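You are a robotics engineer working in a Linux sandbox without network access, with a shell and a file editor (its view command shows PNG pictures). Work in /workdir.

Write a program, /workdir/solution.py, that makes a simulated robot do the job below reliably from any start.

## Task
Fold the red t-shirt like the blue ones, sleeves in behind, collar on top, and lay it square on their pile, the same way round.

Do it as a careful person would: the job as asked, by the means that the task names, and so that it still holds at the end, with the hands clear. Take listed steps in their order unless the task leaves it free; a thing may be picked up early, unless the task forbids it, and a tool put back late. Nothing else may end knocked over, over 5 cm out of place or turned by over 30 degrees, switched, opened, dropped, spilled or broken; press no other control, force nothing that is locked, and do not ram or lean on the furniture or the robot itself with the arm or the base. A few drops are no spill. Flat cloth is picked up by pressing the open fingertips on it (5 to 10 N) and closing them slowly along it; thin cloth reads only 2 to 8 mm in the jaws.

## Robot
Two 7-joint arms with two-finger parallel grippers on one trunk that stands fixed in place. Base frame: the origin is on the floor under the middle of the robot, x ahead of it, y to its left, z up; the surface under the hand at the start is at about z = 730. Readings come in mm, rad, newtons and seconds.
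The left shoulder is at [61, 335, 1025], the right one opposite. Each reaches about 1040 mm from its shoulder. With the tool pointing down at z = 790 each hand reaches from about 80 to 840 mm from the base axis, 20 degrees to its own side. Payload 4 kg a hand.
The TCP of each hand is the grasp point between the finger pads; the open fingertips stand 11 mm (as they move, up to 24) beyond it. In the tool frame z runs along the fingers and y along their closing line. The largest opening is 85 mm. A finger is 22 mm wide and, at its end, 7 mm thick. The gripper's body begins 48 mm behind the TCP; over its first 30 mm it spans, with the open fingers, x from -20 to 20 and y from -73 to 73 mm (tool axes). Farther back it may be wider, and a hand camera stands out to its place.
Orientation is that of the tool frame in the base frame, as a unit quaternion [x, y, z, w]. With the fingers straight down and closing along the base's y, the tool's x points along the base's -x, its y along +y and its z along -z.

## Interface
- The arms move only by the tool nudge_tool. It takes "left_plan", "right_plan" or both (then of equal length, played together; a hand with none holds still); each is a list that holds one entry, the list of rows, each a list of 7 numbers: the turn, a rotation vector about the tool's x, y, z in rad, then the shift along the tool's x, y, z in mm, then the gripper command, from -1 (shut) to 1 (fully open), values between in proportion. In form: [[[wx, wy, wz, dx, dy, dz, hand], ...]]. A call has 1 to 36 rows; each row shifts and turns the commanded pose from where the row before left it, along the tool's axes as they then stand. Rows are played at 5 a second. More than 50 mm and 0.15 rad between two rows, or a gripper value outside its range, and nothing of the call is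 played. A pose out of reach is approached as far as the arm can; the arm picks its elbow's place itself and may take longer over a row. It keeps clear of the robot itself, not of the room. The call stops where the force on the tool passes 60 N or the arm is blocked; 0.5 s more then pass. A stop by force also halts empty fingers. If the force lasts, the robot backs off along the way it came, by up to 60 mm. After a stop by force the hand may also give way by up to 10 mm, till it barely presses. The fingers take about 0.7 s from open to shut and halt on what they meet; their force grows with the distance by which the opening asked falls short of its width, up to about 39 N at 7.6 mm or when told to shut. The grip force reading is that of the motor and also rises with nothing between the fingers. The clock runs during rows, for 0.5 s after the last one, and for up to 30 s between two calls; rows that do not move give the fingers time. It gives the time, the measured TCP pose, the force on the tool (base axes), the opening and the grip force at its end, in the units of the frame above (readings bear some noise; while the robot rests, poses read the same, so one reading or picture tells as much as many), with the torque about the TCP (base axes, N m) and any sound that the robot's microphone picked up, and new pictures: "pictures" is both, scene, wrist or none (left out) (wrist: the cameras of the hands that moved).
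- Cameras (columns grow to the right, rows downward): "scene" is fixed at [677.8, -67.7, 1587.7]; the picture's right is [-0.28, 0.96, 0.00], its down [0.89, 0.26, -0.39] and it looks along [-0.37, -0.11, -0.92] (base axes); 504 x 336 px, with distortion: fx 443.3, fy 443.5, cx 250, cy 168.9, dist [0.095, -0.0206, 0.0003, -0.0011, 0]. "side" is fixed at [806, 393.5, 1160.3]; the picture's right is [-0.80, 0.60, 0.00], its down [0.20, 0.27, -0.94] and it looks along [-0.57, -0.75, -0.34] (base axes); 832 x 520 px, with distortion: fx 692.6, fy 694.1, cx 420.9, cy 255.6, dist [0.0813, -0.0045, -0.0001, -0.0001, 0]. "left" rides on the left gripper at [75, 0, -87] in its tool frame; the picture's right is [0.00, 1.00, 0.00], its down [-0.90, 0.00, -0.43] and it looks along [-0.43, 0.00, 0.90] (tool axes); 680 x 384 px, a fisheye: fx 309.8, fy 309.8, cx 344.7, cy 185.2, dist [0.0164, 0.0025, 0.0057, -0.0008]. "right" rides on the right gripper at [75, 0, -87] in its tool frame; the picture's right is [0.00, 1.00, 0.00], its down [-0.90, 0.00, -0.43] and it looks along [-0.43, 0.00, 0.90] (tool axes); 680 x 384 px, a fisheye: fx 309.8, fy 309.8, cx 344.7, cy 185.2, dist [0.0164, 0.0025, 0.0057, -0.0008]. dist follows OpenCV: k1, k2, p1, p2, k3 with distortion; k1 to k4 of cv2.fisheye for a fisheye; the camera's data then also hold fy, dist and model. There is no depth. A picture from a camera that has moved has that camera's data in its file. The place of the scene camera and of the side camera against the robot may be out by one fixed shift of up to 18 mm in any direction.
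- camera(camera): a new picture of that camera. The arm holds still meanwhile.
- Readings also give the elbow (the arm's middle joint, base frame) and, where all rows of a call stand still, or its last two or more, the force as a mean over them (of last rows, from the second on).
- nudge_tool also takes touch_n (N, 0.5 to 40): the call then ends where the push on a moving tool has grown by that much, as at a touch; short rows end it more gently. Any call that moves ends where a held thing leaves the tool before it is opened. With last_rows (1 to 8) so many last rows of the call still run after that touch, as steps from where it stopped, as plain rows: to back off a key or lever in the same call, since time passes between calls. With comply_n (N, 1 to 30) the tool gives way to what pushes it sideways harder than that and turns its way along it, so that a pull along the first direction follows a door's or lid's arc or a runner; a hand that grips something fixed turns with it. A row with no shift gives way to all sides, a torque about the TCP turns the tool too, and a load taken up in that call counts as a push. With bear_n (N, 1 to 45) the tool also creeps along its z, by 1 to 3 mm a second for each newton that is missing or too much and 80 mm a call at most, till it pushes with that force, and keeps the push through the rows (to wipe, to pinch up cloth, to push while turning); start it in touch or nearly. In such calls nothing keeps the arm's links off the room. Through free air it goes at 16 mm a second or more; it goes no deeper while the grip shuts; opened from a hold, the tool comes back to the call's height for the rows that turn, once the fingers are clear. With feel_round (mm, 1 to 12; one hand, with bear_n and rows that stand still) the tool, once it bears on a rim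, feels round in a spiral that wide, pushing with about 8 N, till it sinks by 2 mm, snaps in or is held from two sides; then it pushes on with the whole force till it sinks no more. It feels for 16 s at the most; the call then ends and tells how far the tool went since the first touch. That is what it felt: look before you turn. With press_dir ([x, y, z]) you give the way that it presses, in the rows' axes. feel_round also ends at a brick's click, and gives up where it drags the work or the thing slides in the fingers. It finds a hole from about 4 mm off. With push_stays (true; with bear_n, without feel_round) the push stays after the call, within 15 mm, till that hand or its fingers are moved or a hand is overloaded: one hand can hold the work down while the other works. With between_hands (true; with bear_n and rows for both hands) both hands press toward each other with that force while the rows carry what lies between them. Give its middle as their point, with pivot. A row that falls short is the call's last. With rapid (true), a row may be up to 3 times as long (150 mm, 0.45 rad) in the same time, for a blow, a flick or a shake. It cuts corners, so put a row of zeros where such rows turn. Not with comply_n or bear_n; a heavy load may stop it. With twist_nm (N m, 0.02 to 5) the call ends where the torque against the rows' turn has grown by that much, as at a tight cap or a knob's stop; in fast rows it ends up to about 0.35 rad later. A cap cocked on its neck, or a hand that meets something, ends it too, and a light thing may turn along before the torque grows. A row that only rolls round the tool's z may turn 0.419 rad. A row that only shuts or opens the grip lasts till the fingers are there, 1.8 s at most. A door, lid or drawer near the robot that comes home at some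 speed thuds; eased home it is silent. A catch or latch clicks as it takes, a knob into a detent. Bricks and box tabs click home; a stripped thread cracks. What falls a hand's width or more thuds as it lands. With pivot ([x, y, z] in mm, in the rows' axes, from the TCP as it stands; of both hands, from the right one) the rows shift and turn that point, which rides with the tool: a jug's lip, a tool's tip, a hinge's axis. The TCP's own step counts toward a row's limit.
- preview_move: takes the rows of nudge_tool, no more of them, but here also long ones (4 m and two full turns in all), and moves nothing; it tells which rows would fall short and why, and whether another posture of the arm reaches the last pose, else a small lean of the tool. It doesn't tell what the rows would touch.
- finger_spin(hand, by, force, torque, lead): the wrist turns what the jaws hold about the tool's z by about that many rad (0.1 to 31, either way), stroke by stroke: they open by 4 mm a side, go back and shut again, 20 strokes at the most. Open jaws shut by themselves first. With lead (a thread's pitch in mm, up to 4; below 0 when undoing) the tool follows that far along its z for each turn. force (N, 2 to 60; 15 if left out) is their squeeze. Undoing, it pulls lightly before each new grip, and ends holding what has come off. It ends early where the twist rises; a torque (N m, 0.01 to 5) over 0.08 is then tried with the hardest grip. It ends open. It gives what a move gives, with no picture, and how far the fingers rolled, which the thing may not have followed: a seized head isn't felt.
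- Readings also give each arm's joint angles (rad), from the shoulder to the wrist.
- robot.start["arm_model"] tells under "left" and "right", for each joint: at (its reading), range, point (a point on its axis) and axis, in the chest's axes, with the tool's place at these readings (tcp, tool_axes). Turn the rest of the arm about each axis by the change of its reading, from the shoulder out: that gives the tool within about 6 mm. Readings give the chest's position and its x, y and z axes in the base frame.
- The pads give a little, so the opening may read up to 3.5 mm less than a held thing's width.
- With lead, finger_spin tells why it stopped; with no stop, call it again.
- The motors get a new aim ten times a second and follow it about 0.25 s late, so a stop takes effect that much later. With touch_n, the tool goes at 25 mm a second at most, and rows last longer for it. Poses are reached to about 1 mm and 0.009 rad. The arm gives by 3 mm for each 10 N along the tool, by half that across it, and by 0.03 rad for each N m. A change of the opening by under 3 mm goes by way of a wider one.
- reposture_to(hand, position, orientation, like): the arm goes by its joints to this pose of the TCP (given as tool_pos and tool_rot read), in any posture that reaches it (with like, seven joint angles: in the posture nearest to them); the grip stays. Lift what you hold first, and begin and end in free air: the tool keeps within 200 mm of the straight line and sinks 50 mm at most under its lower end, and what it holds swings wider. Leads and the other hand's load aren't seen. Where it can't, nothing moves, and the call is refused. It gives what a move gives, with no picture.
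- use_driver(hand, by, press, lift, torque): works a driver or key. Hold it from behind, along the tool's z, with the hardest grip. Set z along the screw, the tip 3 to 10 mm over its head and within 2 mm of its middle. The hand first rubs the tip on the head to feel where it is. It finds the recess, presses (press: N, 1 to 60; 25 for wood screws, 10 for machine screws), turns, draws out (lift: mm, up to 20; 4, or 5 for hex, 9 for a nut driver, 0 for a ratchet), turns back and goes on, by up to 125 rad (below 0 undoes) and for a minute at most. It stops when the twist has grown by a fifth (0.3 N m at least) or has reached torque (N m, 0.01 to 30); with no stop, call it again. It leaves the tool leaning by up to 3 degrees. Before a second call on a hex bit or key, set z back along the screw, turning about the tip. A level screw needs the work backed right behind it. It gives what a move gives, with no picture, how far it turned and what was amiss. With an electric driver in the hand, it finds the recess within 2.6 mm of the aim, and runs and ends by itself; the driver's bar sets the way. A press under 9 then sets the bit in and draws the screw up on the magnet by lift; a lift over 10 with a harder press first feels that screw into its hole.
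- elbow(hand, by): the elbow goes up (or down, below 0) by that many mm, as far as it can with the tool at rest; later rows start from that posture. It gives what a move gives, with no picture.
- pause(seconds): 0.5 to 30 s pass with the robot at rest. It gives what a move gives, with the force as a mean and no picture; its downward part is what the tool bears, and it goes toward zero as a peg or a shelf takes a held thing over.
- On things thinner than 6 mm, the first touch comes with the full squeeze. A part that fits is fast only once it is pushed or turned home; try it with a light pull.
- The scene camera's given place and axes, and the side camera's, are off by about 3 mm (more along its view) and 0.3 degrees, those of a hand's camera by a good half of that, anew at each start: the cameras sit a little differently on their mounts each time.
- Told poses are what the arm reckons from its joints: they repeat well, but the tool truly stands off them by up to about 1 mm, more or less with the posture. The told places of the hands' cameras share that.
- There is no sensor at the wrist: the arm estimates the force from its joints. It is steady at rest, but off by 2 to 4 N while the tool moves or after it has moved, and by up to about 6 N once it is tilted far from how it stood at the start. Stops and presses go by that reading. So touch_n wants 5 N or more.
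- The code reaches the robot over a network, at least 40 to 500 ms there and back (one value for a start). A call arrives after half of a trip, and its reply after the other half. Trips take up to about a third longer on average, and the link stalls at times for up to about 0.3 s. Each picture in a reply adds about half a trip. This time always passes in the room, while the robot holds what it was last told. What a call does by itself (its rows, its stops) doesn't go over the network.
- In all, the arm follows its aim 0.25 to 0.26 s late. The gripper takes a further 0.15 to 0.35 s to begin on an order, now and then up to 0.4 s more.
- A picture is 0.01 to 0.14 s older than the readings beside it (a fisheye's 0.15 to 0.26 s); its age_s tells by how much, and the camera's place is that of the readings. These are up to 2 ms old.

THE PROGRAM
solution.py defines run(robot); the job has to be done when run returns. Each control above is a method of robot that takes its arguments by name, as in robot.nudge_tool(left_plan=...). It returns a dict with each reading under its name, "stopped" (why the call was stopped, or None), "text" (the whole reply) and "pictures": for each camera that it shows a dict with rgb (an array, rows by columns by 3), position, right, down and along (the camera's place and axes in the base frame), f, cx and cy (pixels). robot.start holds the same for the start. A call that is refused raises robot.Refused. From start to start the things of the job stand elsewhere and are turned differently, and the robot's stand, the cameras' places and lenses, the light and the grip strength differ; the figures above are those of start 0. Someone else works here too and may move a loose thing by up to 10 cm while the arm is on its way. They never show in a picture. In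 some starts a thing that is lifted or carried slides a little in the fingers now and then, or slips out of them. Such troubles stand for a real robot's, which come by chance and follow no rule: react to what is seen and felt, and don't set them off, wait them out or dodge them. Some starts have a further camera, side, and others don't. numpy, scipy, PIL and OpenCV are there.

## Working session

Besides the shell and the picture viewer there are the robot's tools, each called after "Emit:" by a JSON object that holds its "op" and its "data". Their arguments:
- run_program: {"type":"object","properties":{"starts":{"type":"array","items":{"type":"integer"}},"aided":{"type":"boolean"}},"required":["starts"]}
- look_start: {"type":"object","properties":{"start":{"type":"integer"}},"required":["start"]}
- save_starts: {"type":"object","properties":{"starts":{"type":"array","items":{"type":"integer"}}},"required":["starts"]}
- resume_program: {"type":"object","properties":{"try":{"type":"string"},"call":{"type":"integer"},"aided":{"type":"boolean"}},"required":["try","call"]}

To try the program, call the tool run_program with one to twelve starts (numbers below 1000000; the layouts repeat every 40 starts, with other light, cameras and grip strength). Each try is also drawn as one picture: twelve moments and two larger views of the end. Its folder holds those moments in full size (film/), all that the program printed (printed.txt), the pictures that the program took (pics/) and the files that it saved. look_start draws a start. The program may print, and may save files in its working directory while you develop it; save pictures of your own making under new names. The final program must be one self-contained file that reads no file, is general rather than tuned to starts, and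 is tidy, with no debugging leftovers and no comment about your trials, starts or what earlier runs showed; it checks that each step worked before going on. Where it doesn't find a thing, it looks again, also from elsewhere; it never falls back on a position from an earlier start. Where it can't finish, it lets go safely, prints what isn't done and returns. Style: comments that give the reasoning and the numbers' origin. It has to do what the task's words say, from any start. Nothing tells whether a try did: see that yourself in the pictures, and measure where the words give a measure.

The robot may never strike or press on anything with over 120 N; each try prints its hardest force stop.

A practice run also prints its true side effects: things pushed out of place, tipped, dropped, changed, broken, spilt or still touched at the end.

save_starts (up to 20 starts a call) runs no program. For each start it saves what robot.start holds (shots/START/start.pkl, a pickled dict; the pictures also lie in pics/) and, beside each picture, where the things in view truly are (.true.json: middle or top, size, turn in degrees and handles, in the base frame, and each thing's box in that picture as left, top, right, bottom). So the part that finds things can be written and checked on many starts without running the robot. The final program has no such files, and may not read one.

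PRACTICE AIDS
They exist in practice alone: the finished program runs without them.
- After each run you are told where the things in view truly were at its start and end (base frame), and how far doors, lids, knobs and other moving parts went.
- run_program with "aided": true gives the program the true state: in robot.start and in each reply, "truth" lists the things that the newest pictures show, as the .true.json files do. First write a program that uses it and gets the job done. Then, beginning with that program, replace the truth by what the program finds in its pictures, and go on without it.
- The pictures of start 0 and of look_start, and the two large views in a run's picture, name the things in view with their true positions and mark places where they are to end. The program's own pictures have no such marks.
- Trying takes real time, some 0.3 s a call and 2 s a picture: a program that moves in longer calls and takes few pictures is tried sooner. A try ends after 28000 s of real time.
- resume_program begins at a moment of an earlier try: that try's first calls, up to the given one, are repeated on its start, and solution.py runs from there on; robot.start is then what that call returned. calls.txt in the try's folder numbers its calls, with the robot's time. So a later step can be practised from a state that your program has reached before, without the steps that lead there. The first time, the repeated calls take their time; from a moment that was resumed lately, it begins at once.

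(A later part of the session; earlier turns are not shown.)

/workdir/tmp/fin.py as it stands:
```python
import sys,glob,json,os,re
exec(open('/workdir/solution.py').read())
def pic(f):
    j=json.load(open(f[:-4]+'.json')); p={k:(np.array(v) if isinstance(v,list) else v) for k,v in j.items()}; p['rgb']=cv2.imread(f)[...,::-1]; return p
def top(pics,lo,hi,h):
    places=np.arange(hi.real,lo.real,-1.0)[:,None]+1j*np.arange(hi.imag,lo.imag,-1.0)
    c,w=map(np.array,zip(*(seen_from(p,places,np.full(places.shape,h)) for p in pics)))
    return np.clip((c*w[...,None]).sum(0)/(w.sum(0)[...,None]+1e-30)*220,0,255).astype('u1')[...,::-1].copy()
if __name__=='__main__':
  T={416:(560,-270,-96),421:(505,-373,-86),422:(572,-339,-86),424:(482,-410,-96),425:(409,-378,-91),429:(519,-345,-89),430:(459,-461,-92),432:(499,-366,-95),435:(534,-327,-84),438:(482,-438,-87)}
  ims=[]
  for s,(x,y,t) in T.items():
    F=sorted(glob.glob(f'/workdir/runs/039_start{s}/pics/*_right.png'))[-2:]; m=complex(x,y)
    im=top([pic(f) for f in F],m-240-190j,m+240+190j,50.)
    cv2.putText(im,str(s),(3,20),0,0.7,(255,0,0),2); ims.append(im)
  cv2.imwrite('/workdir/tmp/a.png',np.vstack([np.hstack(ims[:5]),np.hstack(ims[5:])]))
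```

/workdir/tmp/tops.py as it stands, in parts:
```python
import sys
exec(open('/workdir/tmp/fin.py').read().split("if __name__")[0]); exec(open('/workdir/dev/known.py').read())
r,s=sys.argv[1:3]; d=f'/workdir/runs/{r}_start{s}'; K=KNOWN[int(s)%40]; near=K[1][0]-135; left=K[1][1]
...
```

```bash
cd /workdir && cat > tmp/fin40.py <<'E'
exec(open('/workdir/tmp/fin.py').read().split("if __name__")[0])
T={440:(515,-469),442:(546,-315),443:(539,-389),444:(542,-266),445:(551,-299),446:(442,-718),447:(525,-316),448:(602,-303),449:(474,-411),450:(481,-516),451:(491,-278)}
ims=[]
for s,(x,y) in T.items():
    F=sorted(glob.glob(f'/workdir/runs/040_start{s}/pics/*_right.png'))[-2:]; m=complex(x,y)
    im=top([pic(f) for f in F],m-240-190j,m+240+190j,50.)
    cv2.putText(im,str(s),(3,20),0,0.7,(255,0,0),2); ims.append(im)
ims.append(ims[0]*0)
cv2.imwrite('/workdir/tmp/a.png',np.vstack([np.hstack(ims[:4]),np.hstack(ims[4:8]),np.hstack(ims[8:])]))
E
timeout 100 python3 tmp/fin40.py; ls runs/040_start441 runs/040_start449; cat runs/040_start441/printed.txt | tail -30; sed -n 1205,1248p solution.py
```

```text
runs/040_start441:
calls.txt
film
film.png
pics
printed.txt
solution.py

runs/040_start449:
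calls.txt
film
film.png
pics
printed.txt
solution.py
Next: open out.
Next: fold lengthwise.
Next: fold across.
Next: lay on pile.
On the pile it measures 460 by 325 mm, with 596% of the error allowed.
Next: open out.
Next: open out.
The red shirt does not lie neatly folded on the pile: it did not come right in the time allowed.
    if laid_out:
        corner = match.at(HEM_CORNER, 1 if print_up else -1)
    elif print_up and shirt.box.width < 380 and taken[-1:] != [open_out]:
        corner = shirt.box.corners()[2 if shirt.box.length > LENGTH - 80 else 1]
    else:
        corner = handover_place(bench) if taken[-1:] == [open_out] and not setbacks else np.inf
    starts = [(tip, depth) for tip in tips if abs(tip.at - corner) < 140 and setbacks < 2 for depth in (12, 25, 40, 55)]
    # Other tips are taken in turn, lest a bad one be tried for ever.
    starts += [(tip, depth) for depth in (12, 60) for tip in tips[setbacks // 2 % 3:]]
    for tip, depth in starts:
        at = tip.within(depth)
        clear = at.real > bench.near + 20 and bench.right + 100 < at.imag < bench.left - 110 and abs(bench.pile.outside(at)) > 25
        if clear and lean_needed("right", at, 0) < 45:
            # Raised high, the hand lies level with its camera on top: the cloth must then leave the fingers downward.
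            yield open_out, spot("right", at, bench, -tip.inward)
    raise Setback("no corner of the shirt is within reach")


def run(robot):
    arms, bench, taken, setbacks = Arms(robot), None, [], 0
    for _ in range(STEPS):
        try:
            bench = bench or Bench(arms)
            for choice in fitting_steps(bench, taken, setbacks):
                if choice is None:
                    print("The red shirt lies folded on the pile.")
                    return
                # A step that has led nowhere four times running gives way to the next best.
                step, *arguments = choice
                if step is open_out or taken[-4:].count(step) < 4:
                    break
            # A shirt that lies on the pile is taken off only while there is time to open it out twice.
            on_pile = taken[-1:] in ([lay_on_pile], [draw_square])
            if step is open_out and arms.reading["time"] - robot.start["time"] > PATIENCE - 200 * on_pile:
                break
            taken.append(step)
            print(f"Next: {step.__name__.replace('_', ' ')}.")
            step(arms, bench, *arguments)
            setbacks = 0
        except Setback as why:
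            setbacks += 1
            print(f"Trying again, since {why}.")
            let_go(arms, bench)
    print("The red shirt does not lie neatly folded on the pile: it did not come right in the time allowed.")
```

View /workdir/tmp/a.png

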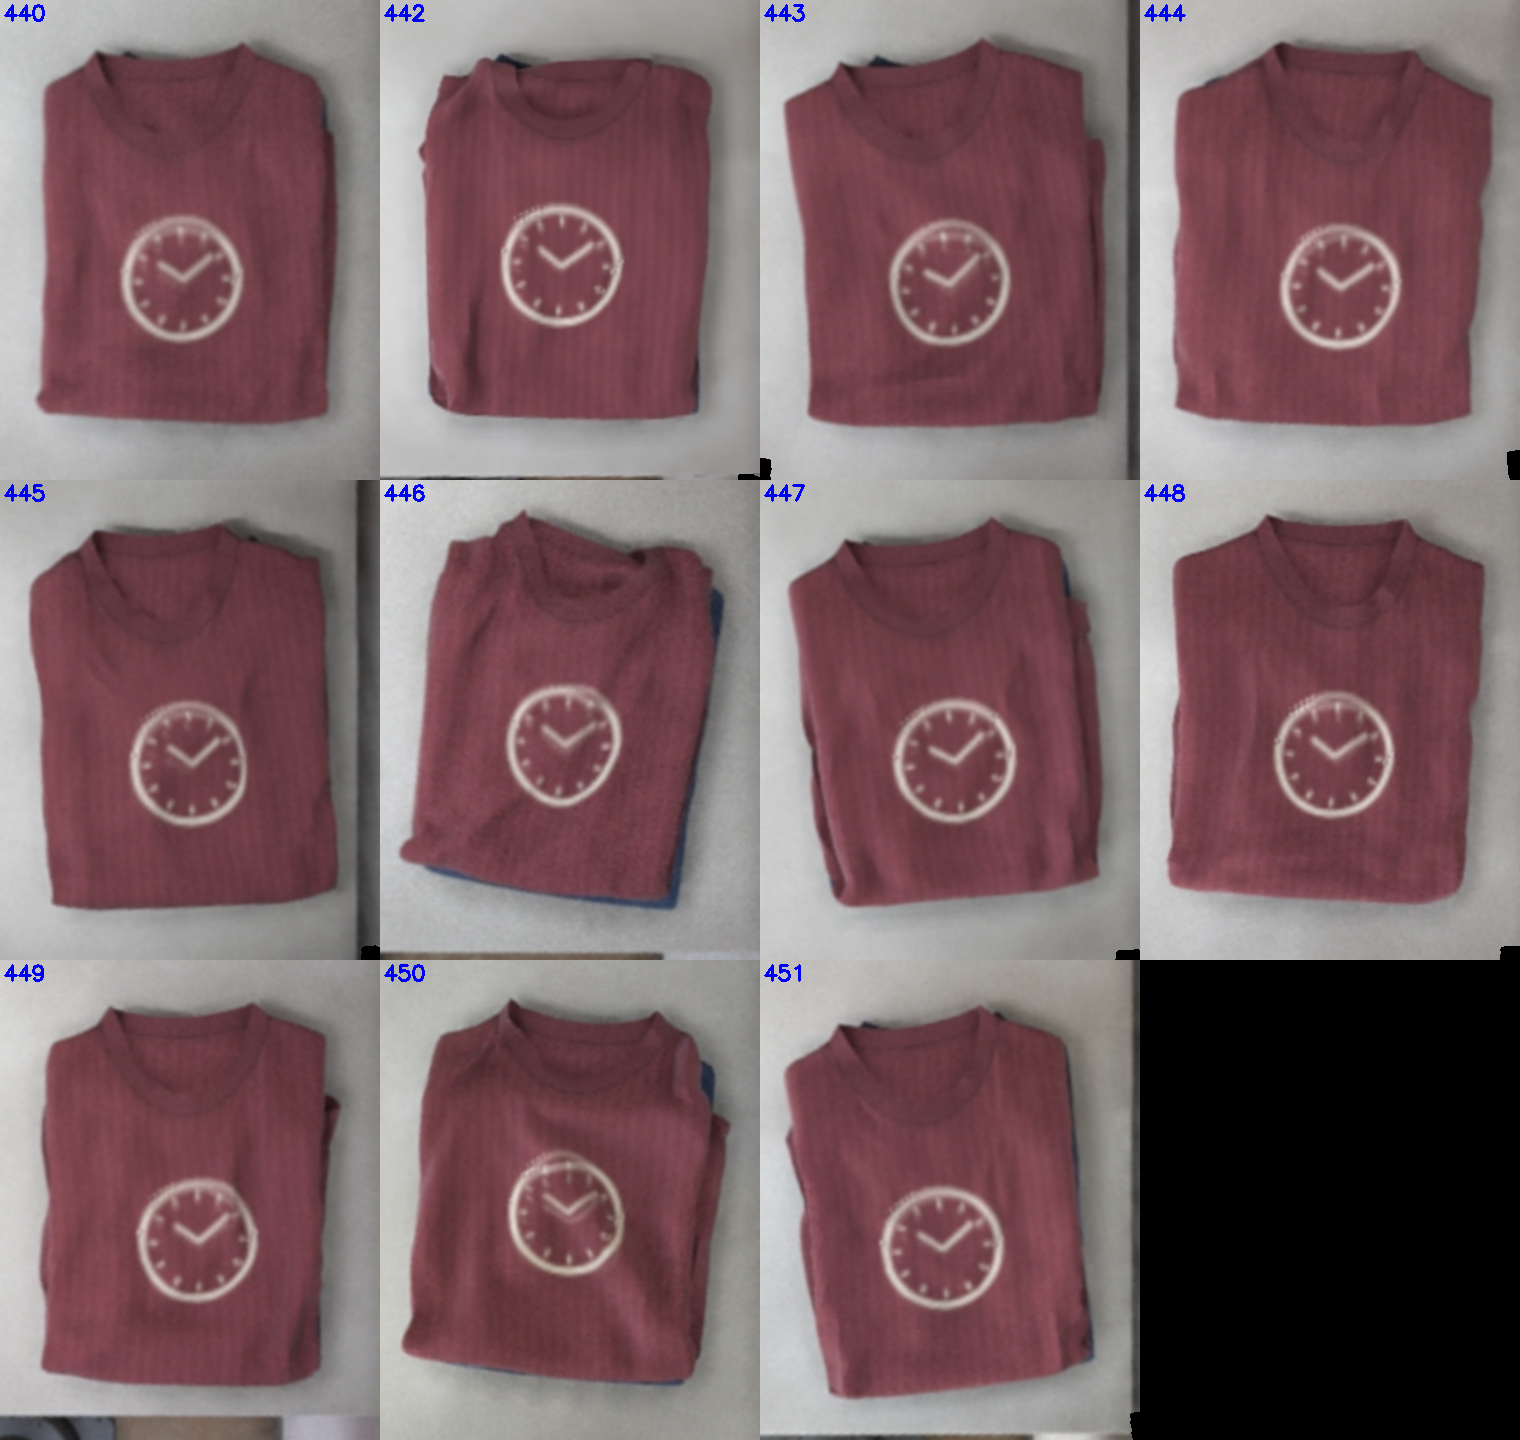

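```bash
cd /workdir && grep -n "time\.\|began" solution.py; head -12 tmp/replay2.py; timeout 240 python3 tmp/seq.py 040:441 040:449 040:450 040:443 2>&1 | tail -40; for s in 440 442 443 444 445 446 447 448 449 450 451; do echo -n "$s: "; grep -E "On the pile|Trying" runs/040_start$s/printed.txt | tail -2 | tr '\n' ' '; echo; done
```

```text
918:    Having hung lowest, it is a hem corner, or else a sleeve: then a hem corner hangs lowest next time.
import sys,glob,json,os,time
exec(open('/workdir/tmp/dry.py').read().split("if __name__")[0])
def pic(f):
    j=json.load(open(f[:-4]+'.json')); p={k:(np.array(v) if isinstance(v,list) else v) for k,v in j.items()}; p['rgb']=cv2.imread(f)[...,::-1]; return p
class Replay(Mock):
    def __init__(s,d,i):
        Mock.__init__(s,i,layout(i)); s.d=d
        s.q=sorted({os.path.basename(f)[:3] for f in glob.glob(d+'/pics/*_left.png')}-{'000'})
    def nudge_tool(s,**k):
        r=Mock.nudge_tool(s,**k)
        if 'pictures' in k:
            if not s.q: raise StopAsyncIteration
== 040:441
    pk 388x298 st6 po(-18-12j) ps1.00
    ON 460x325 st73 po(66-32j) ps0.76 [37.+12.j 26. -4.j] [20.+109.j 75.+149.j] 374 290
== 040:449
    pk 372x280 st8 po(-1-20j) ps0.99
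    ON 332x280 st6 po(51-7j) ps1.00 [84.-17.j 84. +7.j] [130.-15.j 130. -5.j] 374 290
    ON 379x292 st14 po(-1-8j) ps1.00 [0.-4.j 6.-4.j] [2. -2.j 1.+12.j] 374 290
== 040:450
    pk 384x288 st7 po(6-14j) ps1.00
    ON 326x297 st6 po(66-7j) ps1.00 [51.+9.j 75.-1.j] [129.+1.j 127.-4.j] 375 286
    ON 378x305 st11 po(5-8j) ps1.00 [-17.+8.j   9.-4.j] [4.-1.j 6.-2.j] 375 286
    ON 369x302 st9 po(26+2j) ps0.98 [2.+9.j 5.-6.j] [12.+3.j 12.-2.j] 375 286
== 040:443
    pk 371x290 st5 po(5+1j) ps0.99
    ON 346x296 st4 po(37+4j) ps1.00 [81. +4.j 97.+12.j] [139.+2.j 132.-2.j] 376 290
    ON 385x310 st10 po(-6+7j) ps1.00 [-13.+13.j   3. -8.j] [3.-0.j 2.-5.j] 376 290
440: On the pile it measures 307 by 297 mm, with 554% of the error allowed. On the pile it measures 377 by 292 mm, with 31% of the error allowed. 
442: On the pile it measures 358 by 285 mm, with 99% of the error allowed. On the pile it measures 359 by 287 mm, with 77% of the error allowed. 
443: On the pile it measures 346 by 296 mm, with 557% of the error allowed. On the pile it measures 385 by 310 mm, with 80% of the error allowed. 
444: On the pile it measures 299 by 308 mm, with 543% of the error allowed. On the pile it measures 377 by 311 mm, with 79% of the error allowed. 
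445: On the pile it measures 316 by 292 mm, with 542% of the error allowed. On the pile it measures 377 by 290 mm, with 45% of the error allowed. 
446: On the pile it measures 363 by 285 mm, with 117% of the error allowed. On the pile it measures 372 by 282 mm, with 68% of the error allowed. 
447: On the pile it measures 336 by 285 mm, with 561% of the error allowed. On the pile it measures 373 by 290 mm, with 32% of the error allowed. 
448: On the pile it measures 313 by 307 mm, with 524% of the error allowed. On the pile it measures 382 by 306 mm, with 67% of the error allowed. 
449: On the pile it measures 332 by 280 mm, with 522% of the error allowed. On the pile it measures 379 by 292 mm, with 96% of the error allowed. 
450: On the pile it measures 378 by 305 mm, with 76% of the error allowed. On the pile it measures 369 by 302 mm, with 72% of the error allowed. 
451: On the pile it measures 298 by 272 mm, with 570% of the error allowed. On the pile it measures 374 by 280 mm, with 59% of the error allowed. 
```

View /workdir/tmp/a.png

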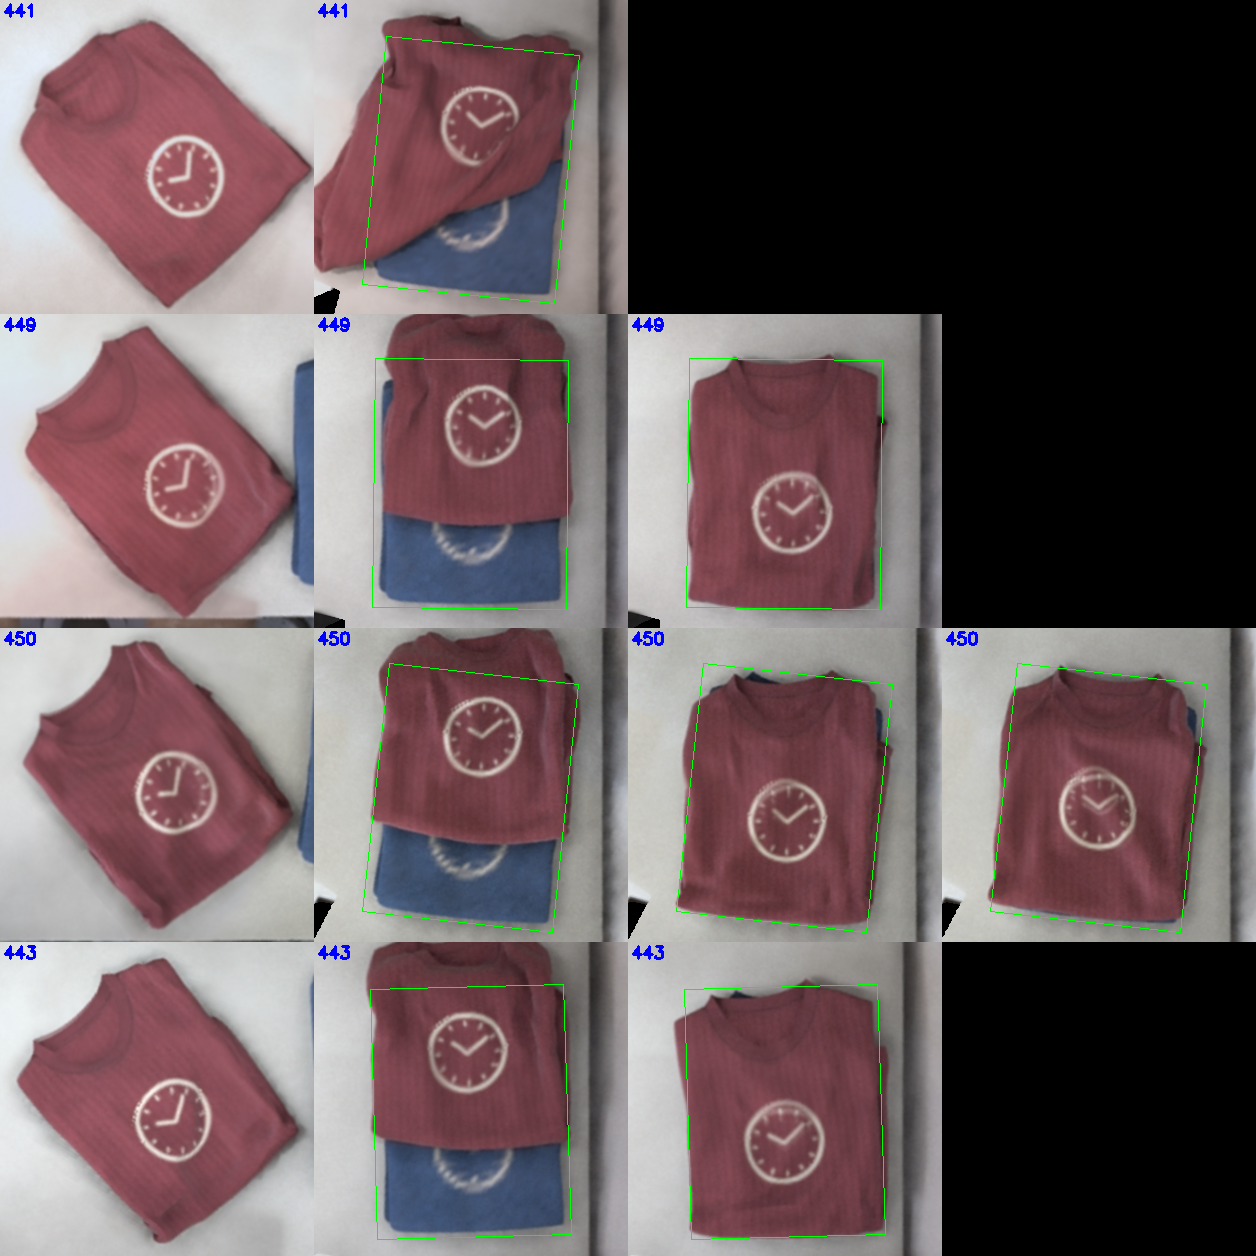

